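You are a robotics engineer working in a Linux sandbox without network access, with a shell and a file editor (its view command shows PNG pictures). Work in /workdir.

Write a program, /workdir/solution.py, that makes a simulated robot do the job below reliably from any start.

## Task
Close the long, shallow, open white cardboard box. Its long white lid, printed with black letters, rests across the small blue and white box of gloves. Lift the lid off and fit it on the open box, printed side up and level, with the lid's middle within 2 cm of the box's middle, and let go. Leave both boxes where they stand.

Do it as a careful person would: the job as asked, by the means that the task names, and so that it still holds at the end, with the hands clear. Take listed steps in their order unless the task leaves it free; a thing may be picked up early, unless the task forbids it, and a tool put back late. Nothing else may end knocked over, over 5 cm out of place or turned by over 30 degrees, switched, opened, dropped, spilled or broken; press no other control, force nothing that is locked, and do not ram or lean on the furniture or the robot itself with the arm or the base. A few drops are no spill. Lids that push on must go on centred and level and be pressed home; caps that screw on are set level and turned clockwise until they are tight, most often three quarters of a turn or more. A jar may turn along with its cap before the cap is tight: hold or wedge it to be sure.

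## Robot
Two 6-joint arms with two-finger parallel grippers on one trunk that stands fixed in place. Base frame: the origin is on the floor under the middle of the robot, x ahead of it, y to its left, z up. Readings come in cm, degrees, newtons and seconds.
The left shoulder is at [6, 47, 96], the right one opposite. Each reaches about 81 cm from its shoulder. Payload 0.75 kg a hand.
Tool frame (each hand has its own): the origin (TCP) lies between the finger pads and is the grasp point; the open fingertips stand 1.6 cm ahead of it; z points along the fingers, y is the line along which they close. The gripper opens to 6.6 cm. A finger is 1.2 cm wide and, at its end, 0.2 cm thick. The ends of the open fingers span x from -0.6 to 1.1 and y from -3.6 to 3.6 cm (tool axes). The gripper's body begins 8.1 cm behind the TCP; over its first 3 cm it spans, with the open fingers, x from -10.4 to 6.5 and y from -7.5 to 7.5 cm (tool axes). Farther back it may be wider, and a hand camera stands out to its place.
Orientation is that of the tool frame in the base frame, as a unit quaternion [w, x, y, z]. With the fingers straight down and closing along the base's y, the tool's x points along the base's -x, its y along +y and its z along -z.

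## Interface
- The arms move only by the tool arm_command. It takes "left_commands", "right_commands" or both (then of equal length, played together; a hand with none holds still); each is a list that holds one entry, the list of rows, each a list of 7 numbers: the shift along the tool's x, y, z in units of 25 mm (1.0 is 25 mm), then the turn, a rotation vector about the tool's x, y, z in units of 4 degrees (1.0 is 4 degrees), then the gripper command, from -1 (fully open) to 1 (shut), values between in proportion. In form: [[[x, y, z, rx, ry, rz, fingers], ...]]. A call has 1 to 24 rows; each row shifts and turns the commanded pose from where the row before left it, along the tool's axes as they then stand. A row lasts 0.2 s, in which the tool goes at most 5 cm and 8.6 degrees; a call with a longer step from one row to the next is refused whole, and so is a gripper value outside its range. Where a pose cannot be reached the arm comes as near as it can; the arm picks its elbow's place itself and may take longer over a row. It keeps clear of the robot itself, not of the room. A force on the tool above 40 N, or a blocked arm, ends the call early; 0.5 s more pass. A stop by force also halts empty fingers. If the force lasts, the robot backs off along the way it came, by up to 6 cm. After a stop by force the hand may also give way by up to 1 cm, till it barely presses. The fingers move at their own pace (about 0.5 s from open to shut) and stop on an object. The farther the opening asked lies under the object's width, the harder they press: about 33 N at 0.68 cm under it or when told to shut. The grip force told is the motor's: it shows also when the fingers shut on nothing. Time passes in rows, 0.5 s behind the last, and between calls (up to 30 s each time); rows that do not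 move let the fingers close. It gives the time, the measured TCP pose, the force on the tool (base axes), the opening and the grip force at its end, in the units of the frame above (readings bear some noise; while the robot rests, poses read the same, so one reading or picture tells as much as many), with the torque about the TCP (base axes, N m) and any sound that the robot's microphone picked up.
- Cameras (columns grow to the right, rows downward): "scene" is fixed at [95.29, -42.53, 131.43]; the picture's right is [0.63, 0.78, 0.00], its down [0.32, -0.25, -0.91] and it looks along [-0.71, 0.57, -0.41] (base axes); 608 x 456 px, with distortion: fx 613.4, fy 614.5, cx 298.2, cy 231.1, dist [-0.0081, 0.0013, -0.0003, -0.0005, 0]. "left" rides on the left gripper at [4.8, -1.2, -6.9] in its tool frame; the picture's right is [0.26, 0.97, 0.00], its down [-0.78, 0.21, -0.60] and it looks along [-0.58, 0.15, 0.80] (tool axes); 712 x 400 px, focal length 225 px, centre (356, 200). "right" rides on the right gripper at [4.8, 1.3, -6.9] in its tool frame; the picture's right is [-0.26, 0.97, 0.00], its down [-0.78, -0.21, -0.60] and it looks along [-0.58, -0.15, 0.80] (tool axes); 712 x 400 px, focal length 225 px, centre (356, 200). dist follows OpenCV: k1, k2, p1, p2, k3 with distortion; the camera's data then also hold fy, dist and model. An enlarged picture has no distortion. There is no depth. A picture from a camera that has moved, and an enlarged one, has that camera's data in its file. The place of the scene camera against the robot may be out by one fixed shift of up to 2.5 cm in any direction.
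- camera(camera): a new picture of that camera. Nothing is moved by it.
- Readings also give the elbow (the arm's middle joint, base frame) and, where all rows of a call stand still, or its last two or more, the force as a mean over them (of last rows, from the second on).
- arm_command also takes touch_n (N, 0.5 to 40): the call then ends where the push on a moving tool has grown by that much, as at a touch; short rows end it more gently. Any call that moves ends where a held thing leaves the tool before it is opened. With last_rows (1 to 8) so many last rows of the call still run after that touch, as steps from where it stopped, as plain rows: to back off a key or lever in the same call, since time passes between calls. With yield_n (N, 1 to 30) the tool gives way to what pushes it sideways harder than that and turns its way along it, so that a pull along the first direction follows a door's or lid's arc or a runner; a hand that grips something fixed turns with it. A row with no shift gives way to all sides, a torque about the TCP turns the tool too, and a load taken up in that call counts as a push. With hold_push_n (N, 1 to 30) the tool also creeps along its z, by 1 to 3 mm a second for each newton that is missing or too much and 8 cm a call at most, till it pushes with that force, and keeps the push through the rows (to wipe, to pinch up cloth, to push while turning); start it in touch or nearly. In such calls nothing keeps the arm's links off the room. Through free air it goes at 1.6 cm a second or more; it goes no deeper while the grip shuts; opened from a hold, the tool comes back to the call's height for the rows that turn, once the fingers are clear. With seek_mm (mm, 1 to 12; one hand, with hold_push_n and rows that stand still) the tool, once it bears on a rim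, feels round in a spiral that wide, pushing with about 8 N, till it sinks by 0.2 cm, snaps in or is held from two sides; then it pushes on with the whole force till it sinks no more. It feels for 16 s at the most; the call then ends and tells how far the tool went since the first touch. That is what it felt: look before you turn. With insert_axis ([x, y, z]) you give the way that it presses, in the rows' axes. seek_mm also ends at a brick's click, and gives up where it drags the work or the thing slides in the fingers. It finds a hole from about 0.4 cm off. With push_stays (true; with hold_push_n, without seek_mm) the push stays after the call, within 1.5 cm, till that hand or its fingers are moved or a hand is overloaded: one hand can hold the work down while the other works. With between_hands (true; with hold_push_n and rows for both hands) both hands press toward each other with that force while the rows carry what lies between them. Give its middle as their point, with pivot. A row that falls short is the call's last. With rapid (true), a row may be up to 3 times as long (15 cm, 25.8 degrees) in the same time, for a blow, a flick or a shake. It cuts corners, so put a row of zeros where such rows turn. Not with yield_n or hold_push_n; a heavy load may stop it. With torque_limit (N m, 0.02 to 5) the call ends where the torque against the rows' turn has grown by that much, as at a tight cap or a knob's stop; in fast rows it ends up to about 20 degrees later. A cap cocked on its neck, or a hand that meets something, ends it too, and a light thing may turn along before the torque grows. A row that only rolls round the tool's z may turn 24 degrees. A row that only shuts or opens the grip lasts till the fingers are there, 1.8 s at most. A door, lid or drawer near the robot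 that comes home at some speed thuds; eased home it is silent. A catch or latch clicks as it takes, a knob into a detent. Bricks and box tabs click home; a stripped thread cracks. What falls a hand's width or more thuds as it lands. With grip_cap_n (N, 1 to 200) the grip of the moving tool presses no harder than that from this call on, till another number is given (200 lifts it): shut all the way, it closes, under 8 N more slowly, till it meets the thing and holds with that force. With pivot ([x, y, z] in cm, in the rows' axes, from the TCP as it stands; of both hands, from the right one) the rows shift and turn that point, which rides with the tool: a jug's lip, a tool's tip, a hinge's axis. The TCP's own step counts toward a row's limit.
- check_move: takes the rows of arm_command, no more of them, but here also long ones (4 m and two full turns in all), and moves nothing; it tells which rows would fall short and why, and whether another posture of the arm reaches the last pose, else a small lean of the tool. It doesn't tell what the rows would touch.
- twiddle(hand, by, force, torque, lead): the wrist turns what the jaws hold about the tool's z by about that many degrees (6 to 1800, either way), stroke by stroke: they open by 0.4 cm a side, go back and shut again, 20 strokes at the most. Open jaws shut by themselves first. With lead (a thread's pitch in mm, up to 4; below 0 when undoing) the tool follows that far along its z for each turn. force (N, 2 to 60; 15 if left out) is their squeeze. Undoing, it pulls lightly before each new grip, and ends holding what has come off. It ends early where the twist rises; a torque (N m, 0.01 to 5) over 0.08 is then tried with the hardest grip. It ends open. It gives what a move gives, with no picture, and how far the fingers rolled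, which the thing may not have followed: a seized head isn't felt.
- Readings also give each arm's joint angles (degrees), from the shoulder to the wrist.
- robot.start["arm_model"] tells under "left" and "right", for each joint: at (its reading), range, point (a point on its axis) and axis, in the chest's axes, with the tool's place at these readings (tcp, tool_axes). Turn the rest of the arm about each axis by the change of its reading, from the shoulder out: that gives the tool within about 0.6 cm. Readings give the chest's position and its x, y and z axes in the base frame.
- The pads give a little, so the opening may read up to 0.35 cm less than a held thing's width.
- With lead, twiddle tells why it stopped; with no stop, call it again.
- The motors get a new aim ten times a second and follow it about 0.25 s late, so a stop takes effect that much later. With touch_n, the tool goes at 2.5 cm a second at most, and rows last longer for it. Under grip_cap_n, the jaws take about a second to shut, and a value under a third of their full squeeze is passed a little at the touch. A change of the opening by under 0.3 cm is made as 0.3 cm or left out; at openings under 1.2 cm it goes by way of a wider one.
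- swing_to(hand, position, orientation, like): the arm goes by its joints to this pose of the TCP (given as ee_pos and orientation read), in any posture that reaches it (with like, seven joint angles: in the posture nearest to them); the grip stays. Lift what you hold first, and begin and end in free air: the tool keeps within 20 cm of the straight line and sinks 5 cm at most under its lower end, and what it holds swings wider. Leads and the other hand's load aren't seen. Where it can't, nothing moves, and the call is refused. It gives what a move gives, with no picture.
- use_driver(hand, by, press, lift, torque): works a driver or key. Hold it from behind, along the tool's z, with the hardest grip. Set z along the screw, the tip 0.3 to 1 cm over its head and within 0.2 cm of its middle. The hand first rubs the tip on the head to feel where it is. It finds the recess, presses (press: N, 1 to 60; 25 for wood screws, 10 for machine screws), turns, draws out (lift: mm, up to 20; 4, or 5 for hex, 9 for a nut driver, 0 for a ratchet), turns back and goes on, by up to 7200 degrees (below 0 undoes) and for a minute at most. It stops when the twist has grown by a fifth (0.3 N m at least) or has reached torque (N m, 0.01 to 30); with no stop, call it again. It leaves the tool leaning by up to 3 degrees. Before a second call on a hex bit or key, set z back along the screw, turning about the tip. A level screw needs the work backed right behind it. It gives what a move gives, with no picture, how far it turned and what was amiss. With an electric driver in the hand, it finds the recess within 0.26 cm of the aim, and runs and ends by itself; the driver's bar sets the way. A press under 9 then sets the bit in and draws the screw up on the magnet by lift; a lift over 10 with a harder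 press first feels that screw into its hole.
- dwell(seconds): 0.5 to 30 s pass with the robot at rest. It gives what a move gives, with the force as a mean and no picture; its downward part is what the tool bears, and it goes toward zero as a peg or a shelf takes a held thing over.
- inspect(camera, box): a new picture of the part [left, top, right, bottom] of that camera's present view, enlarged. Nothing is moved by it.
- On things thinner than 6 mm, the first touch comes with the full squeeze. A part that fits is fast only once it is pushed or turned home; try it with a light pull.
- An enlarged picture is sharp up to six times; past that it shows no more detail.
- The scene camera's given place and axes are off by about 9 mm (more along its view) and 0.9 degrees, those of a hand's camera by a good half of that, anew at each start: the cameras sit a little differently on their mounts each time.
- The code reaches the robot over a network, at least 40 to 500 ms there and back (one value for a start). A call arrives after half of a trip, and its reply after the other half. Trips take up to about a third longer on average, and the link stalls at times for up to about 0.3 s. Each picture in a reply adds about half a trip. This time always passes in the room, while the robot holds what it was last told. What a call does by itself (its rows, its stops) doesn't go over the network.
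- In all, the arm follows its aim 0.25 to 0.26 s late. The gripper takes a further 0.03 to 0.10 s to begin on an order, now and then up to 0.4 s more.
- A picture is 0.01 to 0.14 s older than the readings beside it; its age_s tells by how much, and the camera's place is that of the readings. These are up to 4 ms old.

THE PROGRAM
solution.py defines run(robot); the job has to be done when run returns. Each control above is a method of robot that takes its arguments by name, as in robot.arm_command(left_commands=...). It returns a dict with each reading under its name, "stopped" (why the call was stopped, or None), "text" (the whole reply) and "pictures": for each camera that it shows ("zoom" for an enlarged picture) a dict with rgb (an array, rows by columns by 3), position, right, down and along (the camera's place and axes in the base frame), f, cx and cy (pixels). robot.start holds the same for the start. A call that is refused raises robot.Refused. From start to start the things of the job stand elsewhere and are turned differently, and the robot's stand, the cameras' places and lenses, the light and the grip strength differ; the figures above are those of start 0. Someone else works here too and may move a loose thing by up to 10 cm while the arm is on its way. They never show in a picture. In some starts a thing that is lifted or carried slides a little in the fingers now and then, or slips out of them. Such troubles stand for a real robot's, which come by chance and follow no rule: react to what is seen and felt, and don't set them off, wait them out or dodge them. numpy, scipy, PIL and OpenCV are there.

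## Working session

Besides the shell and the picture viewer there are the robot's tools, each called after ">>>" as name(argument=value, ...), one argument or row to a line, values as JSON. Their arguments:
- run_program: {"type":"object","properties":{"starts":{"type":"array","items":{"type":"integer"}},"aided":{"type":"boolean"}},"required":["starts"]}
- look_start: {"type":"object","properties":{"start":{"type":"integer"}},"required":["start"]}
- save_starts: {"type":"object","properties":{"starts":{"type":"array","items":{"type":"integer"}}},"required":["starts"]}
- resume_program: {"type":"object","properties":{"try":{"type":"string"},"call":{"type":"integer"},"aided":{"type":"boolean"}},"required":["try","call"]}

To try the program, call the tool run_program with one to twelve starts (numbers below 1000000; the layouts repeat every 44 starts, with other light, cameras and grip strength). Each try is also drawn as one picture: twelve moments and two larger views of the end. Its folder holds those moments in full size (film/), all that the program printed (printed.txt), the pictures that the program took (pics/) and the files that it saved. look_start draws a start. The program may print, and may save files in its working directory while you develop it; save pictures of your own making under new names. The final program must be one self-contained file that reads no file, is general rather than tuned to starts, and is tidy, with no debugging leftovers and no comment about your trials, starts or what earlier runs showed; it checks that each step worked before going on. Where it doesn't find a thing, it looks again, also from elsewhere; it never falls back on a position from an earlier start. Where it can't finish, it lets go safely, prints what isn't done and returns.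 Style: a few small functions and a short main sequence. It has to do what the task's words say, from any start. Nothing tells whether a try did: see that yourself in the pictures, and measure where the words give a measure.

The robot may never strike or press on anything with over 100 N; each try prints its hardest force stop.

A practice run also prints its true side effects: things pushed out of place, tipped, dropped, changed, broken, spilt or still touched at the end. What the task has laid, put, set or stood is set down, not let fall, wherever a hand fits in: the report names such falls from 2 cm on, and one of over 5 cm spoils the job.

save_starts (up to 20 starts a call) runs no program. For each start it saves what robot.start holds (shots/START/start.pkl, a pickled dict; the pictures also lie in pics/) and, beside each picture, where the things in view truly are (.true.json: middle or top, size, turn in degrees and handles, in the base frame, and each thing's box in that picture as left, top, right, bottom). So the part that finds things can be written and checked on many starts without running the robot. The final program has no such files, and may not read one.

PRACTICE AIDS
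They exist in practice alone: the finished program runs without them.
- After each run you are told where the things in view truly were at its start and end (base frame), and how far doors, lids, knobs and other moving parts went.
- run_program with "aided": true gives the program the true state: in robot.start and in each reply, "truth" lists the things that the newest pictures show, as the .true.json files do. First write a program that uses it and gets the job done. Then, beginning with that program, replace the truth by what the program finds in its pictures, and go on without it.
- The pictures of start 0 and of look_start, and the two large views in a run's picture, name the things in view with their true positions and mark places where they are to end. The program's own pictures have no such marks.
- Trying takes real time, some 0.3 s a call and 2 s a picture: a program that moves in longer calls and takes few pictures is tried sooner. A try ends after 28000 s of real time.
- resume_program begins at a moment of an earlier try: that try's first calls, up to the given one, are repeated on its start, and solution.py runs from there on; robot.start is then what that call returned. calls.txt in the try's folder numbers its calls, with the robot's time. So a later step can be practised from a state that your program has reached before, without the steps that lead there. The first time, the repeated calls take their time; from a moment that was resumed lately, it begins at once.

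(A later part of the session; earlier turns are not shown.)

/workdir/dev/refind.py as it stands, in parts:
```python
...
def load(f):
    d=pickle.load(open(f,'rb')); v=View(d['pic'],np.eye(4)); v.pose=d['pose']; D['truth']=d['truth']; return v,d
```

```bash
cd /workdir && cat lg.sh hk.sh mk.sh mkfinal.sh dev/ed.py dev/rec.py; grep -n "DEV" dev/main.py | head -60
```

```text
# usage: sh lg.sh run from-pattern starts...
r=$1; p=$2; shift; shift
for s in "$@"; do echo == $s; grep '^plan' runs/${r}_start$s/log.txt | cut -c1-32; sed -n "/$p/,\$p" runs/${r}_start$s/log.txt | grep -v 'see box\|find lid m0.[89]\|find lid m1' | sed 's/  */ /g; s/steer //; s/\[ /[/g; s/ \]/]/g' | cut -c1-200; done
r=$1; shift
for s in "$@"; do f=${r}_start$s; echo == $f; grep '^plan' runs/$f/log.txt | cut -c1-40; grep "steer\|^stands\|^end\|trouble" runs/$f/log.txt | sed 's/  */ /g; s/steer //; s/\[ /[/g; s/ \]/]/g; s/ w .* L/ L/' | awk '{split($0,p,"far \\["); split(p[2],q,"[] ]"); if (!/far/ || q[3]<0.1) print}' | cut -c1-170; done
cd /workdir; cat dev/main.py dev/hooks.py > solution.py; python3 -m py_compile solution.py
cd /workdir; python3 - <<'P'
import re
s=''.join(l for l in open('dev/main.py') if not l.rstrip().endswith('# DEV'))
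s=re.sub(r'\n{4,}','\n\n\n',s)
open('final.py','w').write(s)
P
python3 -m py_compile final.py; python3 -m pyflakes final.py 2>/dev/null; wc -l final.py
s=open('/workdir/dev/main.py').read()
def rep(a,b):
    global s
    assert s.count(a)>=1,a
    s=s.replace(a,b)
def block(a,b,new):
    global s
    i=s.index(a); j=s.index(b,i); s=s[:i]+new+s[j:]
def done():
    open('/workdir/dev/main.py','w').write(s)
    import os; os.system('sh /workdir/mk.sh')
import pickle,numpy as np,sys
np.set_printoptions(precision=2,suppress=True,linewidth=200)
r=pickle.load(open(sys.argv[1]+'/rec.pkl','rb'))
for c in r[int(sys.argv[2]):int(sys.argv[3])]: print(c['name'][0],c['t'],c['pose'][:3,3],'lead',(c['rows']-c['pose'])[:3,3],'s%.0f'%np.degrees(np.arcsin(-c['pose'][2,2])),c['f'],c['q'][:4])
46:def note(what, **kwargs):  # DEV
47:    pass  # DEV
112:        self.picture = picture  # DEV
270:    note("find", size=size, match=match, view=view, pose=pose)  # DEV
291:    note("expect", pose=expected)  # DEV
314:    note("near", view=view, pose=pose, match=match, in_view=0, off=inv(lid @ to_wall) @ pose @ to_wall)  # DEV
354:        note("call", arm=self, rows=aim)  # DEV
398:            note("moved", arm=self, goal=goal, shift=shift)  # DEV
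427:        note("look", arm=self, reply=reply)  # DEV
674:                note("see", view=self.view, lid=lid, box=self.box)  # DEV
682:        note("stands", match=round(match, 2), in_view=round(in_view, 2))  # DEV
692:    note("fingers", view=view, arm=arm, seen=seen, match=match)  # DEV
734:    note("state", tag="pinched", arm=arm)  # DEV
757:        note("trouble", text=str(trouble))  # DEV
780:    note("state", tag="set back", arm=arm)  # DEV
787:        note("plan", name=way.hand, tag=(way.hold, way.swivel), lid=way.lid, box=way.box)  # DEV
799:        note("state", tag="left", arm=holder)  # DEV
826:            note("steer", carrier=self, goal=goal)  # DEV
843:        note("state", tag="back %.1f" % droop, arm=self.arm)  # DEV
881:    note("state", tag="opened %.1f" % rise, arm=arm)  # DEV
887:        note("state", tag="tilt", arm=arm)  # DEV
899:    note("squarest", hold=hold, margin=margin)  # DEV
917:    note("state", tag="before", arm=arm)  # DEV
919:    note("state", tag="touch", arm=arm)  # DEV
921:    note("state", tag="closed", arm=arm)  # DEV
925:    note("state", tag="rock", arm=arm)  # DEV
930:    note("state", tag="away", arm=arm)  # DEV
940:    note("state", tag="lifted", arm=holder)  # DEV
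982:        note("end", rel=lid)  # DEV
1004:    note("start", robot=robot)  # DEV
```

View /workdir/runs/077_start898/film.png

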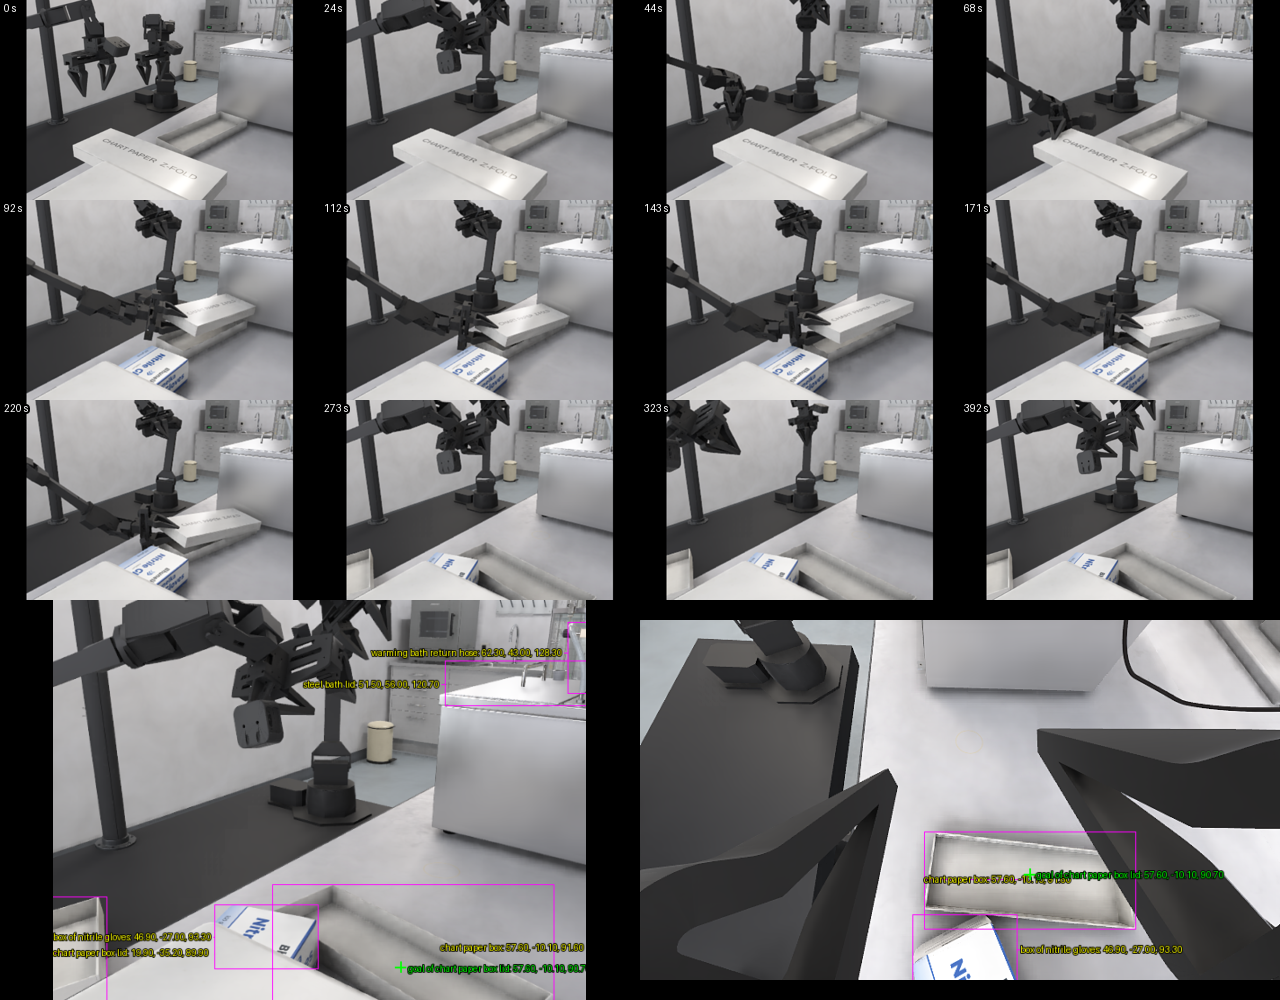

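```bash
cd /workdir && sh lg.sh 078 lifted 898 | head -120; sed -n 100,170p runs/077_start898/calls.txt | tr '\n' ';'
```

```text
== 898
plan right ((0, -45, -1), 0) [ 4
plan right ((3, -45, -1), 0) [ 4
lifted 72.5 [32.47 -20.67 102.09] s1 w 3.08 32.8 L[49.3 -20.8 101.4] y-1 t1 z[99.6 103.2] B[46.0 15.5] y80.0
 far [-1.68 -3.69 4.99] near [-1.62 -3.83 7.04] 0.2 3.3 0.9 gap 2.94 w 3.01 bite 1.9 L[49.4 13.3 100.8] y80 t4 z[98.0 103.6] B[46.0 15.5] y80.0
 far [-0.8 -3.39 7.12] near [-0.78 -3.41 6.] 0.0 -1.8 0.4 gap 0.72 w 3.01 bite 2.1 L[49.2 14.0 101.4] y80 t2 z[99.2 103.5] B[46.0 15.5] y80.0
 far [0.84 -0.93 4.67] near [0.88 -2.3 5.87] 2.2 1.9 7.0 gap 0.35 w 3.01 bite 2.0 L[48.0 16.0 100.0] y82 t7 z[97.0 103.1] B[46.0 15.5] y80.0
stands match=0.66 in_view=0.55
 far [0.93 -0.93 3.64] near [1.12 -2.78 6.81] 3.0 5.1 7.4 gap 0.99 w 3.01 bite 1.9 L[48.2 16.3 100.0] y82 t9 z[95.9 104.1] B[46.0 15.5] y80.0
 far [0.96 -0.85 3.47] near [1.16 -2.83 6.68] 3.2 5.2 8.4 gap 0.92 w 3.01 bite 2.0 L[48.3 16.3 99.8] y83 t10 z[95.6 104.1] B[46.0 15.5] y80.0
 far [0.95 -0.89 3.51] near [1.12 -2.72 6.57] 2.9 4.9 7.7 gap 0.91 w 3.01 bite 2.0 L[48.2 16.3 99.8] y82 t9 z[95.7 103.9] B[46.0 15.5] y80.0
 far [0.7 -0.27 1.09] near [0.96 -2.01 5.03] 2.8 6.3 7.0 gap 0.73 w 3.01 bite 2.0 L[47.5 16.3 97.8] y82 t9 z[93.4 102.3] B[46.0 15.5] y80.0
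 far [0.72 -0.21 0.95] near [0.99 -2.06 4.96] 3.0 6.4 7.3 gap 0.83 w 3.01 bite 2.0 L[47.5 16.3 97.7] y82 t10 z[93.2 102.2] B[46.0 15.5] y80.0
 far [0.73 -0.21 0.9] near [1.01 -2.22 4.87] 3.3 6.4 7.3 gap 0.87 w 3.01 bite 2.1 L[47.6 16.3 97.7] y83 t10 z[93.2 102.2] B[46.0 15.5] y80.0
 far [0.56 0.21 0.28] near [0.8 -1.39 4.17] 2.6 6.2 6.7 gap 0.71 w 2.99 bite 2.1 L[46.9 16.2 97.0] y82 t9 z[92.6 101.4] B[46.0 15.5] y80.0
 far [0.44 -0.59 -0.01] near [0.67 -1.83 3.92] 2.0 6.3 6.6 gap 0.45 w 2.99 bite 2.1 L[47.5 16.0 96.7] y81 t9 z[92.3 101.1] B[46.0 15.5] y80.0
 far [-0.31 0.24 -0.68] near [-0.15 -0.53 2.64] 1.2 5.3 8.0 gap 0.94 w 2.99 bite 2.2 L[46.4 15.3 95.7] y81 t10 z[91.5 99.9] B[45.7 15.3] y80.0
 far [-0.19 0.36 0.01] near [-0.06 -0.36 2.94] 1.2 4.7 1.0 gap 2.44 w 3.01 bite 2.2 L[46.0 15.5 96.2] y81 t5 z[93.0 99.5] B[45.7 15.3] y80.0
 far [0.33 0.11 -0.55] near [0.57 -0.05 3.55] 0.3 6.6 5.7 gap 0.93 w 3.01 bite 2.2 L[46.3 16.1 96.3] y80 t9 z[91.9 100.6] B[45.6 15.3] y80.0
 far [0.35 0.27 -0.76] near [0.59 -0.16 3.33] 0.7 6.6 7.8 gap 1.01 w 3.01 bite 2.2 L[46.3 16.1 96.1] y80 t10 z[91.4 100.7] B[45.6 15.3] y80.0
 far [-0.58 -1.21 -0.63] near [-0.32 0.4 3.34] -2.6 6.4 7.1 gap 1.17 w 3.01 bite 2.2 L[46.6 15.1 96.1] y77 t10 z[91.6 100.5] B[45.8 14.7] y79.0
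 far [-0.2 -2.65 3.58] near [-0.12 -1.23 5.53] -2.3 3.1 6.4 gap 1.34 w 2.99 bite 2.1 L[48.1 15.0 99.3] y77 t7 z[95.9 102.7] B[45.8 14.7] y79.0
 far [-0.68 -3.93 7.25] near [-0.66 -3.68 6.02] -0.4 -2.0 0.8 gap 0.81 w 2.99 bite 2.2 L[49.6 14.1 101.4] y79 t2 z[99.1 103.7] B[45.8 14.7] y79.0
back 2.9 128.8 [32.19 -22.74 105.26] s1 w 2.95 33.4 L[48.6 -20.1 103.0] y9 t9 z[98.9 107.2] B[45.8 14.7] y79.0
41 find box m0.76 sat0.00 [45.11 14.34 92.22] ypr 81.7 1.7 0.2 
42 find box m0.79 sat0.00 [45.12 14.41 92.34] ypr 81.4 2.1 0.9 
 far [-1.14 -4.77 4.29] near [-1.1 -4.28 5.93] -0.8 2.6 1.1 gap 3.86 w 2.95 bite 1.9 L[50.1 12.8 99.9] y78 t3 z[97.3 102.5] B[45.8 14.7] y79.0
 far [-0.83 -3.26 7.32] near [-0.81 -3.34 6.03] 0.1 -2.1 0.4 gap 0.56 w 2.95 bite 2.2 L[48.9 13.2 101.5] y79 t2 z[99.2 103.8] B[45.8 14.7] y79.0
 far [0.64 -0.96 4.7] near [0.69 -2.5 5.81] 2.5 1.8 6.8 gap 0.40 w 2.93 bite 2.1 L[47.8 15.0 100.0] y82 t7 z[97.0 103.0] B[45.8 14.7] y79.0
stands match=0.62 in_view=0.55
 far [1.17 -0.77 2.73] near [1.39 -2.23 6.46] 2.4 6.0 7.0 gap 0.51 w 2.93 bite 2.0 L[47.8 15.8 99.4] y81 t9 z[95.1 103.7] B[45.8 14.7] y79.0
 far [0.81 -0.69 0.44] near [1.1 -2.09 4.73] 2.2 6.9 7.1 gap 0.91 w 2.93 bite 2.1 L[47.6 15.5 97.4] y81 t10 z[92.7 102.0] B[45.8 14.7] y79.0
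 far [0.66 -0.87 0.28] near [0.94 -2.12 4.56] 2.0 6.9 7.3 gap 1.05 w 2.93 bite 2.1 L[47.7 15.4 97.2] y81 t10 z[92.5 101.9] B[45.8 14.7] y79.0
 far [0.77 -0.91 1.4] near [0.97 -2.22 4.98] 2.1 5.7 7.1 gap 0.13 w 2.93 bite 2.1 L[47.8 15.4 98.0] y81 t9 z[93.7 102.2] B[45.8 14.7] y79.0
 far [0.44 -0.62 -0.08] near [0.67 -1.75 3.82] 1.8 6.2 7.1 gap 0.51 w 2.93 bite 2.1 L[47.3 15.2 96.6] y81 t9 z[92.2 101.1] B[45.8 14.7] y79.0
 far [-0.3 0.36 -0.7] near [-0.13 -0.47 2.69] 1.3 5.4 7.8 gap 0.81 w 2.93 bite 2.2 L[46.1 14.5 95.7] y81 t9 z[91.6 99.9] B[45.6 14.5] y80.0
 far [-0.19 1.61 -0.56] near [0.08 -0.05 3.5] 2.7 6.5 -0.5 gap 1.90 w 2.93 bite 2.2 L[45.1 14.9 96.2] y82 t7 z[92.4 100.0] B[45.1 14.5] y82.0
 far [0.45 -0.41 -1.47] near [0.74 0.17 3.] -0.9 7.2 6.5 gap 1.17 w 2.93 bite 2.1 L[46.3 15.4 95.5] y78 t10 z[90.9 100.1] B[46.0 14.5] y78.0
 far [0.38 -0.8 -0.4] near [0.6 -0.08 3.45] -1.1 6.2 6.7 gap 0.15 w 2.93 bite 2.2 L[46.6 15.2 96.3] y78 t9 z[92.0 100.7] B[46.1 14.5] y78.0
 far [-0.57 -1.43 -0.5] near [-0.33 0.2 3.33] -2.6 6.1 7.0 gap 0.95 w 2.9 bite 2.1 L[46.6 14.2 96.2] y77 t9 z[91.9 100.5] B[46.1 14.0] y77.0
 far [-0.4 -2.59 3.36] near [-0.25 -1.05 6.24] -2.5 4.6 6.9 gap 1.49 w 2.9 bite 2.0 L[47.8 14.1 99.6] y77 t8 z[95.7 103.5] B[46.0 13.9] y77.0
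 far [-0.84 -4.03 7.73] near [-0.81 -3.76 6.16] -0.4 -2.5 0.6 gap 0.57 w 2.9 bite 2.1 L[49.5 13.1 101.7] y79 t2 z[99.3 104.2] B[46.0 13.9] y77.0
back 8.3 181.7 [32.24 -22.82 110.14] s0 w 2.9 33.1 L[48.5 -19.8 106.5] y10 t12 z[101.0 112.0] B[46.0 13.9] y77.0
58 find box m0.74 sat0.00 [45.33 13.48 92.25] ypr -100.5 -1.6 -0.2 
59 find box m0.78 sat0.00 [45.33 13.58 92.4] ypr -100.7 -2.0 -1.0 
 far [-1.05 -4.97 6.44] near [-1.04 -4.21 6.12] -1.2 -0.5 -0.2 gap 2.00 w 2.9 bite 2.0 L[50.3 11.7 101.1] y76 t1 z[99.2 103.0] B[46.0 13.9] y77.0
 far [-0.64 -2.75 6.58] near [-0.62 -3.26 5.65] 0.8 -1.5 0.4 gap 1.50 w 2.9 bite 2.2 L[48.8 12.5 100.9] y78 t2 z[98.8 103.1] B[46.0 13.9] y77.0
 far [0.87 -1.02 5.] near [0.9 -2.43 5.83] 2.3 1.3 6.9 gap 0.33 w 2.88 bite 2.1 L[48.1 14.3 100.2] y79 t7 z[97.4 103.1] B[46.0 13.9] y77.0
stands match=0.6 in_view=0.55
 far [1.22 -1.03 3.2] near [1.42 -2.41 6.66] 2.2 5.6 6.7 gap 0.53 w 2.88 bite 2.0 L[48.2 14.9 99.7] y79 t9 z[95.6 103.9] B[46.0 13.9] y77.0
 far [0.85 -0.5 0.38] near [1.14 -2.05 4.64] 2.5 6.8 7.1 gap 1.04 w 2.88 bite 2.1 L[47.8 14.7 97.3] y80 t10 z[92.8 101.9] B[46.0 13.9] y77.0
 far [0.72 -0.76 0.31] near [1. -2.1 4.59] 2.2 6.9 7.1 gap 1.01 w 2.88 bite 2.1 L[47.9 14.5 97.3] y79 t10 z[92.7 101.8] B[46.0 13.9] y77.0
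 far [0.67 -1.15 0.7] near [0.91 -2.19 4.75] 1.7 6.5 7.0 gap 0.64 w 2.88 bite 2.0 L[48.1 14.4 97.5] y79 t9 z[93.1 102.0] B[46.0 13.9] y77.0
 far [0.52 -0.47 0.23] near [0.74 -1.67 4.06] 1.9 6.1 7.3 gap 0.20 w 2.88 bite 2.1 L[47.5 14.3 96.9] y79 t9 z[92.6 101.3] B[46.0 13.9] y77.0
 far [-0.13 0.73 -0.33] near [0.06 -0.49 3.13] 2.0 5.6 6.4 gap 0.96 w 2.88 bite 2.2 L[46.2 13.9 96.2] y79 t8 z[92.2 100.2] B[45.7 13.8] y78.0
 far [-0.02 2.04 0.62] near [0.17 0.25 3.87] 2.9 5.2 -0.3 gap 3.13 w 2.88 bite 2.3 L[44.9 14.3 97.1] y80 t5 z[93.8 100.4] B[45.3 13.9] y80.0
 far [0.48 -0.82 -0.52] near [0.71 0.01 3.38] -1.3 6.3 6.7 gap 0.25 w 2.88 bite 2.1 L[46.8 14.4 96.2] y76 t9 z[91.9 100.5] B[45.3 13.9] y79.0
 far [-0.71 -1.64 -0.86] near [-0.46 0.06 3.02] -2.7 6.2 7.6 gap 0.85 w 2.88 bite 2.2 L[47.0 13.2 95.9] y74 t10 z[91.5 100.2] B[45.5 13.0] y78.0
 far [-0.34 -3.03 4.36] near [-0.26 -1.2 5.9] -2.9 2.5 6.8 gap 0.89 w 2.88 bite 2.0 L[48.2 13.1 99.9] y74 t7 z[96.8 103.1] B[45.5 12.9] y78.0
 far [-0.7 -3.72 7.54] near [-0.67 -3.61 6.08] -0.2 -2.3 0.4 gap 0.41 w 2.88 bite 2.1 L[49.4 12.2 101.6] y77 t2 z[99.2 104.1] B[46.5 13.2] y81.0
back 9.2 231.8 [32.33 -22.73 111.42] s1 w 2.86 33.1 L[48.4 -19.5 107.2] y10 t14 z[101.2 113.3] B[46.5 13.2] y81.0
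74 find box m0.74 sat0.00 [45.77 12.95 92.32] ypr -97.2 -2.2 -0.8 
75 find box m0.77 sat0.00 [45.76 12.95 92.43] ypr -97.2 -2.0 -1.2 
back 9.2 237.3 [32.26 -22.82 111.47] s0 w 2.86 33.0 L[48.4 -19.9 107.3] y9 t14 z[101.2 113.3] B[46.5 13.2] y81.0
set back 243.1 [32.35 -22.87 99.16] s2 w 3.06 33.0 L[48.4 -20.3 98.6] y9 t4 z[96.5 100.7] B[46.5 13.2] y81.0
trouble text=the lid's far end would not go over the box
76 find box m0.81 sat0.00 [45.69 12.39 91.71] ypr 79.9 1.5 2.1 
77 find box m0.79 sat0.00 [45.64 12.33 91.68] ypr -100.1 -1.3 -2.1 
78 find box m0.86 sat0.02 [45.79 12.69 91.35] ypr 79.7 0.2 1.7 
79 find box m0.83 sat0.00 [45.85 12.71 91.37] ypr 79.7 -0.0 1.9 
80 find box m0.62 sat0.00 [46.23 14.68 92.22] ypr 81.0 8.4 2.6 
81 find box m0.00 sat0.00 
82 find box m0.00 sat0.00 
83 find box m0.66 sat0.01 [48.29 12.07 87.55] ypr 82.6 1.8 8.3 
84 find box m0.69 sat0.03 [47.27 12.28 89.4] ypr 82.7 1.9 11.1 
plan right ((3, -45, -1), 0) [48.66 -19.96 99.34] ypr 7.9 0.0 -0.0 [47.16 12.91 92.34] ypr 79.8 0.0 0.0
87 fingers m0.97 [-0. 0. -0.] ypr -0.1 -0.1 0.0
90 near m0.72 v0.00 off [-0.16 0.35 -0.09] ypr 1.4 -0.1 0.1
91 near m0.74 v0.00 off [0.25 0.05 -0.12] ypr -1.8 0.9 0.3
92 near m0.74 v0.00 off [-0.28 -0.23 0.05] ypr 1.4 -2.1 -0.2
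93 near m0.78 v0.00 off [0.55 0.13 -0.09] ypr 0.1 0.2 -0.1
pinched 323.5 [31.1 -19.06 98.94] s2 w 3.12 32.7 L[48.1 -20.3 98.3] y9 t0 z[96.6 100.0] B[46.5 13.2] y81.0
94 find box m0.75 sat0.00 [45.97 12.31 91.48] ypr -96.6 -1.0 2.6 
95 find box m0.80 sat0.00 [45.72 12.85 92.41] ypr 82.9 1.9 0.8 
96 find box m0.76 sat0.00 [46.04 12.19 91.17] ypr -96.8 -1.4 3.2 
97 find box m0.80 sat0.00 [45.7 12.83 92.39] ypr -97.0 -1.8 -0.8 
lifted 337.6 [31.49 -19.05 102.] s0 w 3.01 29.1 L[48.5 -20.3 101.2] y8 t2 z[99.3 103.1] B[46.5 13.2] y81.0
 far [-1.9 -4.1 4.44] near [-1.83 -4.46 6.64] 0.6 3.5 1.7 gap 3.66 w 3.01 bite 2.4 L[50.4 10.7 100.3] y81 t4 z[97.5 103.2] B[46.5 13.2] y81.0
 far [-0.83 -3.36 7.33] near [-0.81 -3.39 6.04] 0.0 -2.1 0.3 gap 0.51 w 3.01 bite 2.6 L[49.6 11.7 101.5] y81 t2 z[99.2 103.8] B[46.5 13.2] y81.0
 far [0.91 -0.94 4.94] near [0.95 -2.45 5.89] 2.4 1.5 6.7 gap 0.40 w 3.01 bite 2.5 L[48.5 13.8 100.2] y83 t7 z[97.4 103.0] B[46.5 13.2] y81.0
stands match=0.61 in_view=0.54
 far [1.17 -0.81 3.07] near [1.38 -2.44 6.57] 2.6 5.6 6.8 gap 0.57 w 3.01 bite 2.4 L[48.4 14.3 99.6] y83 t9 z[95.5 103.8] B[46.5 13.2] y81.0
 far [0.7 -0.91 0.57] near [0.96 -2.08 4.75] 1.9 6.7 7.4 gap 0.77 w 3.01 bite 2.4 L[48.3 13.9 97.4] y82 t10 z[92.9 102.0] B[46.5 13.2] y81.0
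 far [0.61 -1.14 0.42] near [0.88 -2.18 4.69] 1.7 6.8 7.2 gap 0.93 w 3.01 bite 2.5 L[48.4 13.8 97.3] y82 t10 z[92.8 101.9] B[46.5 13.2] y81.0
 far [0.75 -1.02 1.1] near [0.97 -2.29 4.89] 2.0 6.1 7.0 gap 0.21 w 3.01 bite 2.4 L[48.5 13.9 97.8] y83 t9 z[93.5 102.1] B[46.5 13.2] y81.0
 far [0.59 -0.58 0.38] near [0.81 -1.78 4.14] 1.9 6.0 7.3 gap 0.21 w 2.99 bite 2.5 L[47.9 13.8 97.0] y83 t9 z[92.7 101.3] B[46.5 13.2] y81.0
 far [-0.44 0.44 -1.49] near [-0.18 -0.38 2.74] 1.3 6.8 8.2 gap 0.69 w 2.97 bite 2.5 L[46.6 13.0 95.4] y82 t10 z[90.8 100.0] B[46.2 12.8] y81.0
 far [-0.46 0.81 -1.96] near [-0.15 -0.49 2.57] 2.1 7.3 0.1 gap 0.28 w 2.97 bite 2.6 L[46.3 13.1 95.1] y83 t7 z[91.1 99.0] B[46.1 12.8] y82.0
opened -0.0 376.4 [40.59 -2.19 99.32] s0 w 6.58 0.2 L[46.2 13.5 94.4] y82 t8 z[90.1 98.7] B[46.2 12.8] y82.0
tilt 376.4 [40.59 -2.19 99.32] s0 w 6.58 0.2 L[46.2 13.5 94.4] y82 t8 z[90.1 98.7] B[46.2 12.8] y82.0
tilt 381.3 [41.6 -2.06 99.04] s22 w 6.58 0.1 L[46.2 13.6 94.5] y82 t9 z[90.1 99.0] B[46.1 12.8] y82.0
tilt 384.6 [41.72 -2.46 98.79] s32 w 6.58 0.3 L[46.2 13.9 94.4] y82 t9 z[90.1 98.8] B[46.1 12.9] y82.0
tilt 388.1 [42.16 -3.18 98.41] s45 w 6.58 0.1 L[46.3 14.0 93.3] y82 t5 z[90.1 96.6] B[46.1 12.9] y82.0
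tilt 391.1 [41.99 -5.08 98.71] s45 w 6.58 0.1 L[46.3 14.0 93.3] y82 t5 z[90.1 96.6] B[46.1 12.9] y82.0
end [1. 0.3 1.85] ypr 1.1 5.2 0.3 L[46.3 14.0 93.3] y82 t5 z[90.1 96.6] B[46.1 12.9] y82.0
squarest hold=(0, -33.75, -1) margin=13.842083516142354
111 near m0.32 v0.00 off [0.83 -0.17 -0.11] ypr -2.3 -0.5 -1.1
before 406.3 [42.87 -1.9 95.29] s36 w 6.58 0.1 L[46.5 15.0 93.3] y82 t5 z[90.1 96.6] B[46.3 13.8] y82.0
touch 407.8 [42.84 -1.91 94.98] s36 w 6.6 0.1 L[46.5 15.0 93.3] y82 t5 z[90.1 96.5] B[46.3 13.8] y82.0
closed 414.0 [42.89 -1.88 95.03] s36 w 6.34 5.9 L[46.5 15.0 93.3] y82 t5 z[90.1 96.5] B[46.3 13.9] y82.0
rock 422.7 [42.53 -2.41 94.95] s28 w 6.34 6.6 L[46.2 14.4 93.3] y82 t5 z[90.1 96.5] B[46.1 13.5] y82.0
away 431.4 [39.9 -4.76 98.03] s28 w 6.6 0.0 L[45.7 13.9 93.4] y81 t5 z[90.1 96.6] B[45.7 13.0] y82.0
end [0.75 0.81 1.86] ypr 0.8 5.1 0.3 L[45.7 13.9 93.4] y81 t5 z[90.1 96.6] B[45.7 13.0] y82.0
squarest hold=(0, -33.75, -1) margin=10.566113079573135
trouble text=the right hand did not get where it was sent
end [0.75 0.81 1.87] ypr 0.8 5.1 0.3 L[45.7 13.9 93.4] y81 t5 z[90.1 96.6] B[45.7 13.0] y82.0
squarest hold=(0, -33.75, -1) margin=13.885425343705858
115 near m0.42 v0.00 off [0.64 -0.47 -0.02] ypr 0.7 -2.4 1.2
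before 455.2 [42.64 -1.33 95.03] s37 w 6.6 0.0 L[46.0 15.3 93.4] y82 t5 z[90.1 96.6] B[46.0 14.5] y82.0
touch 456.8 [42.6 -1.26 94.98] s36 w 6.6 0.1 L[46.0 15.3 93.3] y81 t5 z[90.1 96.5] B[46.0 14.5] y82.0
100 148.2 s inspect;101 150.5 s arm_command;102 150.7 s inspect;103 153.0 s arm_command;104 153.3 s inspect;105 155.2 s arm_command;106 155.5 s inspect;107 157.5 s arm_command;108 157.7 s inspect;109 159.7 s arm_command;110 160.0 s inspect;111 162.0 s arm_command;112 162.2 s inspect;113 164.8 s arm_command;114 165.1 s inspect;115 167.7 s arm_command;116 167.9 s inspect;117 170.6 s arm_command;118 170.8 s inspect;119 172.8 s arm_command;120 173.1 s inspect;121 175.6 s arm_command;122 175.8 s inspect;123 178.2 s arm_command;124 178.4 s inspect;125 181.1 s arm_command;126 181.4 s inspect;127 183.8 s arm_command;128 188.7 s arm_command;129 189.0 s inspect;130 190.2 s inspect;131 195.9 s arm_command;132 196.1 s inspect;133 198.3 s arm_command;134 198.6 s inspect;135 201.3 s arm_command;136 201.5 s inspect;137 203.9 s arm_command;138 204.2 s inspect;139 204.5 s inspect;140 206.7 s arm_command;141 207.0 s inspect;142 208.9 s arm_command;143 209.2 s inspect;144 209.5 s inspect;145 211.5 s arm_command;146 211.8 s inspect;147 214.3 s arm_command;148 214.6 s inspect;149 217.2 s arm_command;150 217.4 s inspect;151 220.0 s arm_command;152 220.3 s inspect;153 222.2 s arm_command;154 222.5 s inspect;155 224.9 s arm_command;156 225.2 s inspect;157 228.2 s arm_command;158 232.7 s arm_command;159 235.2 s arm_command;160 237.6 s arm_command;161 239.1 s arm_command;162 242.6 s swing_to;163 243.9 s arm_command;164 245.7 s arm_command;165 247.7 s arm_command;166 249.7 s arm_command;167 252.2 s arm_command;168 253.2 s swing_to;169 255.0 s arm_command;170 257.3 s swing_to;
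```

```bash
cd /workdir && python3 - <<'P'
import pickle,numpy as np
np.set_printoptions(precision=1,suppress=True,linewidth=200)
r=pickle.load(open('runs/078_start898/rec.pkl','rb'))
for i,c in enumerate(r):
    if 95<c['t']<232 and c['name']=='right': print(i,c['t'],c['pose'][:3,3],'lead',(c['rows']-c['pose'])[:3,3],'s%.0f'%np.degrees(np.arcsin(-c['pose'][2,2])),c['f'],np.round(c['q'])[[0,1,3,4,5,6]])
P
grep -n "def note" -A75 dev/hooks.py | grep -n "steer" -A14
```

```text
35 96.9 [ 45.9   0.2 100.2] lead [-0.5  0.7  0.9] s6 [-6.1, -17.3, 4.2] [  58.   27.   99. -136.   38.   58.]
36 99.5 [45.   0.2 99.6] lead [-0.3  0.3  0.3] s5 [2.9, -1.0, 5.2] [  59.   28.  100. -136.   41.   58.]
37 101.8 [45.4  0.  99.3] lead [0.2 0.1 1.1] s5 [-7.3, -12.3, 3.3] [  59.   28.  100. -136.   41.   58.]
38 104.5 [44.1 -0.6 98. ] lead [-0.4  0.1  2.3] s5 [8.9, 13.4, -5.8] [  60.   28.  103. -136.   44.   62.]
39 107.5 [43.7 -0.4 98.4] lead [-0.3  0.1 -0.4] s0 [1.9, 2.6, 7.2] [  60.   29.  104. -142.   50.   62.]
40 110.2 [43.7  0.2 98.9] lead [-0.2  0.4  2.7] s5 [-0.3, -2.3, -8.9] [  62.   28.  101. -132.   45.   54.]
41 112.7 [43.9  0.2 98.7] lead [-0.3  0.5  0.7] s6 [-5.9, -15.9, 4.7] [  62.   29.  100. -128.   45.   52.]
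42 115.6 [43.3 -0.6 98.7] lead [-0.1 -0.2  2.4] s5 [8.7, 13.7, -5.7] [  63.   29.  101. -125.   50.   51.]
43 118.4 [ 44.8  -0.8 101. ] lead [-0.1 -0.2  3.5] s2 [-1.1, 0.9, -10.1] [  61.   28.  100. -127.   48.   53.]
44 121.4 [ 46.8  -1.8 101.6] lead [ 0.  -0.2  0.4] s-6 [1.5, 2.6, 4.7] [  57.   30.  101. -142.   54.   65.]
45 123.8 [ 46.9  -1.9 106.7] lead [-0.3 -0.4  3.4] s-6 [-1.0, 0.9, -9.9] [  57.   24.   99. -138.   49.   60.]
46 128.8 [ 32.2 -22.7 105.3] lead [-0.1 -0.6  1.3] s1 [4.7, 13.7, -6.4] [ 73.  19. 106. -73. 111.  43.]
47 135.9 [ 46.9  -3.2 101.5] lead [0.1 0.2 0.9] s-7 [-8.7, -11.6, 2.8] [  57.   29.  103. -143.   56.   66.]
48 138.4 [ 46.1  -2.8 101.7] lead [-0.2  0.1  0.4] s-10 [2.1, 0.9, 6.1] [  57.   30.  104. -145.   60.   72.]
49 141.1 [ 45.7  -1.1 101.3] lead [-0.3  0.2  3.3] s-3 [0.3, -1.0, -11.1] [  58.   28.  101. -140.   50.   67.]
50 143.7 [ 45.7  -0.2 101.8] lead [-0.1  0.   3.5] s0 [0.0, 0.4, -10.4] [  59.   28.   99. -135.   46.   59.]
51 146.2 [ 45.5  -0.4 100.2] lead [ 0.1 -0.1  0.4] s1 [1.5, 2.3, 6.2] [  59.   29.  100. -136.   47.   60.]
52 148.6 [ 45.4  -0.5 100. ] lead [ 0.1 -0.3  2.9] s1 [9.8, 16.0, -7.3] [  59.   29.  100. -136.   48.   61.]
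53 151.0 [ 45.6  -0.6 100.3] lead [ 0.1 -0.1  3.6] s-0 [-0.1, 0.5, -8.8] [  59.   29.  100. -137.   48.   62.]
54 153.9 [45.1 -0.7 99.3] lead [-0.1  0.   0.5] s0 [3.1, 2.3, 5.8] [  60.   30.  102. -137.   50.   63.]
55 157.0 [43.7 -1.4 98. ] lead [-0.3  0.2  0.4] s0 [2.9, 3.3, 4.4] [  61.   30.  105. -137.   53.   66.]
56 160.0 [43.  -0.9 98.9] lead [ 0.5 -0.4 -0.8] s-6 [-2.9, 1.3, 13.4] [  61.   31.  106. -144.   59.   66.]
57 163.0 [43.3 -0.4 98.4] lead [-0.1  0.1  3.1] s-0 [0.0, -0.5, -9.9] [  63.   31.  102. -132.   54.   60.]
58 165.4 [43.4 -0.5 98.8] lead [ 0.1 -0.3  2.7] s-0 [4.9, 13.1, -8.7] [  63.   30.  102. -131.   54.   60.]
59 168.0 [43.1 -1.5 98.7] lead [-0.1 -0.3  2.7] s-0 [8.8, 14.4, -7.8] [  63.   30.  104. -130.   56.   61.]
60 170.7 [ 44.3  -1.8 101.7] lead [ 0.1 -0.3  3.1] s-3 [-2.2, 1.5, -10.4] [  62.   28.  102. -131.   55.   63.]
61 173.9 [ 46.4  -2.9 101.8] lead [ 0.2 -0.1  0.4] s-12 [0.1, 2.6, 4.6] [  57.   32.  103. -146.   63.   76.]
62 176.7 [ 46.5  -3.3 112.1] lead [-0.4 -0.5  3.2] s-13 [0.0, 0.6, -10.1] [  57.   20.   99. -140.   51.   65.]
63 181.7 [ 32.2 -22.8 110.1] lead [-0.3 -0.6  1.4] s0 [2.2, 6.1, -6.9] [ 73.  14. 102. -77. 114.  35.]
64 189.1 [ 46.3  -4.1 101.8] lead [0.4 0.3 0.7] s-12 [-9.1, -11.5, 4.0] [  57.   31.  104. -143.   65.   73.]
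65 191.4 [ 45.6  -3.4 101.3] lead [-0.2  0.   0.5] s-12 [3.0, 3.1, 5.4] [  58.   31.  105. -145.   65.   76.]
66 194.4 [ 45.3  -1.8 101.4] lead [-0.2  0.   3.2] s-6 [-0.4, -0.5, -10.6] [  60.   29.  102. -139.   56.   72.]
67 197.1 [ 45.4  -1.1 102.2] lead [-0.2 -0.1  3.4] s-3 [0.2, 0.2, -9.9] [  60.   28.  100. -135.   52.   65.]
68 199.6 [ 45.1  -1.2 100.1] lead [-0.1 -0.1  0.6] s-2 [1.7, 2.0, 5.4] [  60.   29.  102. -136.   53.   66.]
69 201.9 [ 45.1  -1.4 100. ] lead [-0.1 -0.3  2.7] s-2 [1.3, 2.4, -5.9] [  60.   29.  102. -136.   53.   66.]
70 204.3 [ 45.1  -1.5 100.2] lead [-0.1 -0.2  3. ] s-2 [5.1, 5.1, -8.0] [  60.   29.  102. -136.   54.   66.]
71 206.6 [44.6 -1.5 99.5] lead [-0.1 -0.   0.4] s-2 [1.3, 1.1, 5.6] [  61.   30.  103. -136.   55.   68.]
72 209.5 [43.3 -2.  98.5] lead [-0.3  0.  -0.2] s-4 [7.9, 8.8, 6.8] [  62.   30.  106. -138.   59.   70.]
73 212.5 [42.3 -1.6 99.3] lead [ 0.7 -0.8 -1.6] s-9 [1.0, 4.6, 11.7] [  62.   31.  107. -143.   64.   70.]
74 215.7 [43.  -1.3 98.8] lead [-0.1  0.1  2.5] s-3 [-1.4, -4.2, -7.0] [  64.   31.  103. -131.   59.   65.]
75 218.5 [42.8 -2.4 98.4] lead [-0.1 -0.3  2.5] s-2 [8.7, 15.4, -8.1] [  64.   30.  105. -129.   60.   66.]
76 221.3 [ 43.9  -2.7 101.4] lead [ 0.  -0.1  3.2] s-5 [-1.1, 0.9, -9.7] [  62.   28.  103. -131.   60.   66.]
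77 224.3 [ 45.8  -3.6 101.7] lead [ 0.1 -0.1  0.4] s-13 [1.9, 2.7, 6.3] [  58.   31.  104. -144.   66.   76.]
78 227.0 [ 45.7  -3.9 113.1] lead [-0.2 -0.6  3. ] s-14 [1.3, 0.2, -10.6] [  58.   18.  100. -138.   54.   64.]
79 231.8 [ 32.3 -22.7 111.4] lead [-0.2 -0.6  1.2] s1 [-0.1, -0.3, -7.9] [ 73.  13. 102. -78. 113.  32.]
28:55-    elif what == 'steer':
29-56-        c = k['carrier']; rel = c.lid
30:57-        F = apply(rel, corners(LID, -LID[2])); say('  steer far', F[[0, 3]].mean(0) - [17.9, 0, 0], 'near', F[[1, 2]].mean(0) + [17.9, 0, 0], pstr(rel).split('ypr')[1], f"gap {gap(rel, k['goal']):.2f} w {c.arm.width} bite {(inv(c.in_hand)[0,3]+17.9+1.6):.1f}", tstr())
31-58-    elif what == 'plan':
32-59-        say('plan', k['name'], k['tag'], pstr(k['lid']), pstr(k['box']))
33-60-    elif what == 'end':
34-61-        say('end', pstr(k['rel']), tstr())
35-62-    else:
36-63-        say(what, *(f'{a}={pstr(v) if getattr(v, "shape", 0) == (4, 4) else v}' for a, v in k.items()))
```

```bash
cd /workdir && ls -d runs/07[0-3]* | sed 's/_start.*//' | sort | uniq -c; cat > dev/sw.py <<'P'
import re,sys,glob,numpy as np
for run in sys.argv[1:]:
  for d in sorted(glob.glob(f'runs/{run}_start*'),key=lambda d:int(d.split('start')[1])%44):
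    try: L=open(d+'/log.txt').read().split('\n')
    except: continue
    rows=[];plan=''
    for l in L:
        if l.startswith('plan'): plan=l[5:30].split('[')[0]
        m=re.match(r'\s*steer far \[(.*?)\] near \[(.*?)\]\s*(\S+)\s+(\S+)\s+(\S+) gap (\S+) w (\S+).*B\[(.*?)\] y(\S+)',l)
        if m: rows.append((np.array(m[1].split(),float),np.array(m[2].split(),float),*map(float,m.groups()[2:7]),np.array(m[8].split(),float),float(m[9]),plan))
    for i in range(2,len(rows)):
        a,b=rows[i-1],rows[i]
        if abs(a[4])>4 and abs(b[4])<3.5 and b[0][2]<1.5:
            s=np.sign(a[4]); p=rows[i-2]
            print(d[5:].replace('start',''),int(d.split('start')[1])%44,b[-1].replace(' ',''),'pre %.1f %.1f %.1f y%.1f'%(p[0][0],s*p[0][1],p[0][2],s*p[2]),'| sw %.1f %.1f %.1f y%.1f r%.0f g%.1f'%(a[0][0],s*a[0][1],a[0][2],s*a[2],abs(a[4]),a[5]),'| end %.1f n%.1f r%.0f'%(b[0][2],b[1][2],s*b[4]), '' if b[0][2]<-1.2 else '<<<')
P
python3 dev/sw.py 073 078
```

```text
      1 runs/070
      1 runs/071
      1 runs/072
     12 runs/073
073_509 25 left((0,45,1),0) pre 0.6 -0.8 0.2 y1.6 | sw -0.2 0.7 -1.4 y1.7 r7 g0.2 | end -2.2 n2.6 r0 
073_513 29 left((0,0,1),0) pre 0.5 -0.7 0.2 y1.7 | sw -0.3 0.5 -1.4 y1.4 r8 g0.5 | end -2.3 n2.6 r0 
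073_603 31 left((0,0,1),0) pre 0.4 -1.0 0.2 y1.4 | sw -0.2 0.6 -1.3 y1.9 r7 g0.2 | end -2.4 n2.4 r1 
073_471 31 left((0,0,1),0) pre 0.5 -0.4 0.5 y2.1 | sw -0.2 0.2 -1.2 y1.4 r7 g0.7 | end -2.9 n2.2 r1 
073_647 31 left((0,15,1),0) pre 0.5 -0.8 0.1 y1.5 | sw -0.0 -0.3 -0.8 y0.9 r7 g1.2 | end -0.1 n3.2 r0 <<<
073_647 31 left((0,15,1),0) pre 0.3 -0.4 0.1 y2.0 | sw 0.0 -0.2 -0.8 y0.9 r7 g1.1 | end -0.1 n3.1 r0 <<<
073_647 31 left((0,15,1),0) pre 0.5 -0.4 0.6 y1.9 | sw -0.1 0.5 -1.1 y1.6 r7 g0.5 | end -2.6 n2.3 r1 
073_251 31 left((0,0,1),0) pre 0.5 -0.5 0.3 y1.9 | sw -0.2 0.7 -1.4 y1.8 r7 g0.3 | end -2.3 n2.4 r0 
073_691 31 left((0,0,1),0) pre 0.5 -1.0 0.2 y1.3 | sw -0.1 0.7 -1.3 y1.9 r7 g0.2 | end -2.6 n2.3 r0 
073_735 31 left((0,0,1),0) pre 0.5 -0.6 0.4 y1.8 | sw -0.2 0.5 -1.4 y1.4 r7 g0.4 | end -1.8 n2.8 r0 
073_519 35 left((0,60,1),0) pre 0.5 -0.4 0.6 y2.2 | sw -0.1 0.7 -1.0 y1.9 r7 g0.3 | end -2.4 n2.2 r1 
073_563 35 left((0,60,1),0) pre 0.5 -0.9 0.1 y1.6 | sw -0.2 1.0 -1.1 y2.3 r7 g0.2 | end -2.2 n2.3 r0 
073_521 37 right((0,15,1),0) pre 0.4 -0.1 0.1 y2.4 | sw -0.3 0.8 -1.3 y1.7 r7 g0.2 | end -3.0 n2.0 r-0 
073_526 42 right((0,0,-1),0) pre 0.6 -0.3 0.2 y2.2 | sw -0.4 1.0 -1.3 y2.2 r7 g0.3 | end -1.6 n2.7 r0 
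078_942 18 right((0,-45,-1),0) pre 0.5 -0.6 0.2 y1.9 | sw -0.2 0.6 -1.1 y1.6 r7 g0.3 | end -2.9 n2.4 r1 
078_898 18 right((0,-45,-1),0) pre 0.4 -0.6 -0.0 y2.0 | sw -0.3 0.2 -0.7 y1.2 r8 g0.9 | end 0.0 n2.9 r1 <<<
078_898 18 right((0,-45,-1),0) pre 0.4 -0.6 -0.1 y1.8 | sw -0.3 0.4 -0.7 y1.3 r8 g0.8 | end -0.6 n3.5 r-0 <<<
078_898 18 right((0,-45,-1),0) pre 0.5 -0.5 0.2 y1.9 | sw -0.1 0.7 -0.3 y2.0 r6 g1.0 | end 0.6 n3.9 r-0 <<<
078_898 18 right((3,-45,-1),0) pre 0.6 -0.6 0.4 y1.9 | sw -0.4 0.4 -1.5 y1.3 r8 g0.7 | end -2.0 n2.6 r0 
078_986 18 right((0,-45,-1),0) pre 0.3 -0.3 -0.1 y2.1 | sw -0.3 0.4 -0.8 y1.4 r8 g0.8 | end -0.0 n2.9 r1 <<<
078_986 18 right((0,-45,-1),0) pre 0.6 -0.2 -0.1 y2.4 | sw -0.3 0.8 -1.3 y2.0 r7 g0.1 | end -2.1 n2.4 r0 
```

```bash
cd /workdir && ls runs | sed 's/_start.*//' | sort | uniq -c | tail -24 | tr '\n' ' '; python3 dev/sw.py 061 062 063 064 065 066 067 068 069 070 071 072 | cut -c1-130
```

```text
     12 055      11 056       3 057       4 058      12 059      12 060       6 061      11 062      12 063      11 064      10 065       3 066       1 067       1 068       1 069       1 070       1 071       1 072      12 073      10 074      11 075      12 076      11 077       3 078 061_342 34 left((0,-15,-1),0) pre 0.5 -0.8 0.5 y1.7 | sw -0.3 -0.2 -0.8 y0.9 r7 g1.1 | end -0.1 n2.6 r1 <<<
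061_342 34 left((0,-15,-1),0) pre 0.4 -0.7 0.6 y2.1 | sw -0.2 1.0 -1.2 y1.9 r8 g0.3 | end -2.0 n2.6 r-1 
061_298 34 left((0,-30,-1),0) pre 0.4 -0.5 0.4 y1.9 | sw -0.3 -0.2 -0.8 y0.3 r7 g1.2 | end -0.2 n2.8 r1 <<<
061_298 34 left((0,-30,-1),0) pre 0.4 -0.5 0.3 y1.9 | sw -0.3 0.3 -1.2 y1.3 r6 g0.5 | end -2.1 n2.5 r-0 
061_387 35 left((0,60,1),0) pre 0.4 -0.7 0.3 y1.6 | sw -0.0 0.5 -0.3 y1.7 r6 g1.1 | end -2.9 n2.2 r1 
061_299 35 left((0,60,1),0) pre 0.5 -0.6 0.4 y1.9 | sw -0.2 0.5 -0.7 y1.6 r6 g0.6 | end -2.4 n2.5 r0 
061_79 35 left((-3,60,1),0) pre 0.5 -0.8 0.2 y1.7 | sw -0.2 0.7 -0.9 y2.0 r7 g0.4 | end -2.4 n2.4 r1 
061_343 35 left((0,60,1),0) pre 0.5 -0.5 0.3 y2.0 | sw 0.0 0.4 -0.1 y1.8 r6 g1.3 | end -2.9 n2.3 r1 
066_515 31 left((0,15,1),0) pre 0.4 -0.7 -0.0 y1.7 | sw -0.2 0.3 -0.8 y1.5 r7 g0.7 | end -2.5 n2.4 r0 
066_471 31 left((0,15,1),0) pre 0.5 -0.8 0.2 y1.6 | sw -0.1 -0.1 -0.8 y1.1 r7 g1.0 | end -0.1 n2.8 r0 <<<
066_471 31 left((0,15,1),0) pre 0.5 -0.4 0.6 y2.0 | sw -0.1 0.9 -1.0 y1.8 r7 g0.2 | end -2.7 n2.3 r1 
066_559 31 left((0,15,1),0) pre 0.5 -0.7 0.2 y1.7 | sw -0.1 0.3 -1.2 y1.3 r7 g0.6 | end -1.8 n2.7 r0 
```

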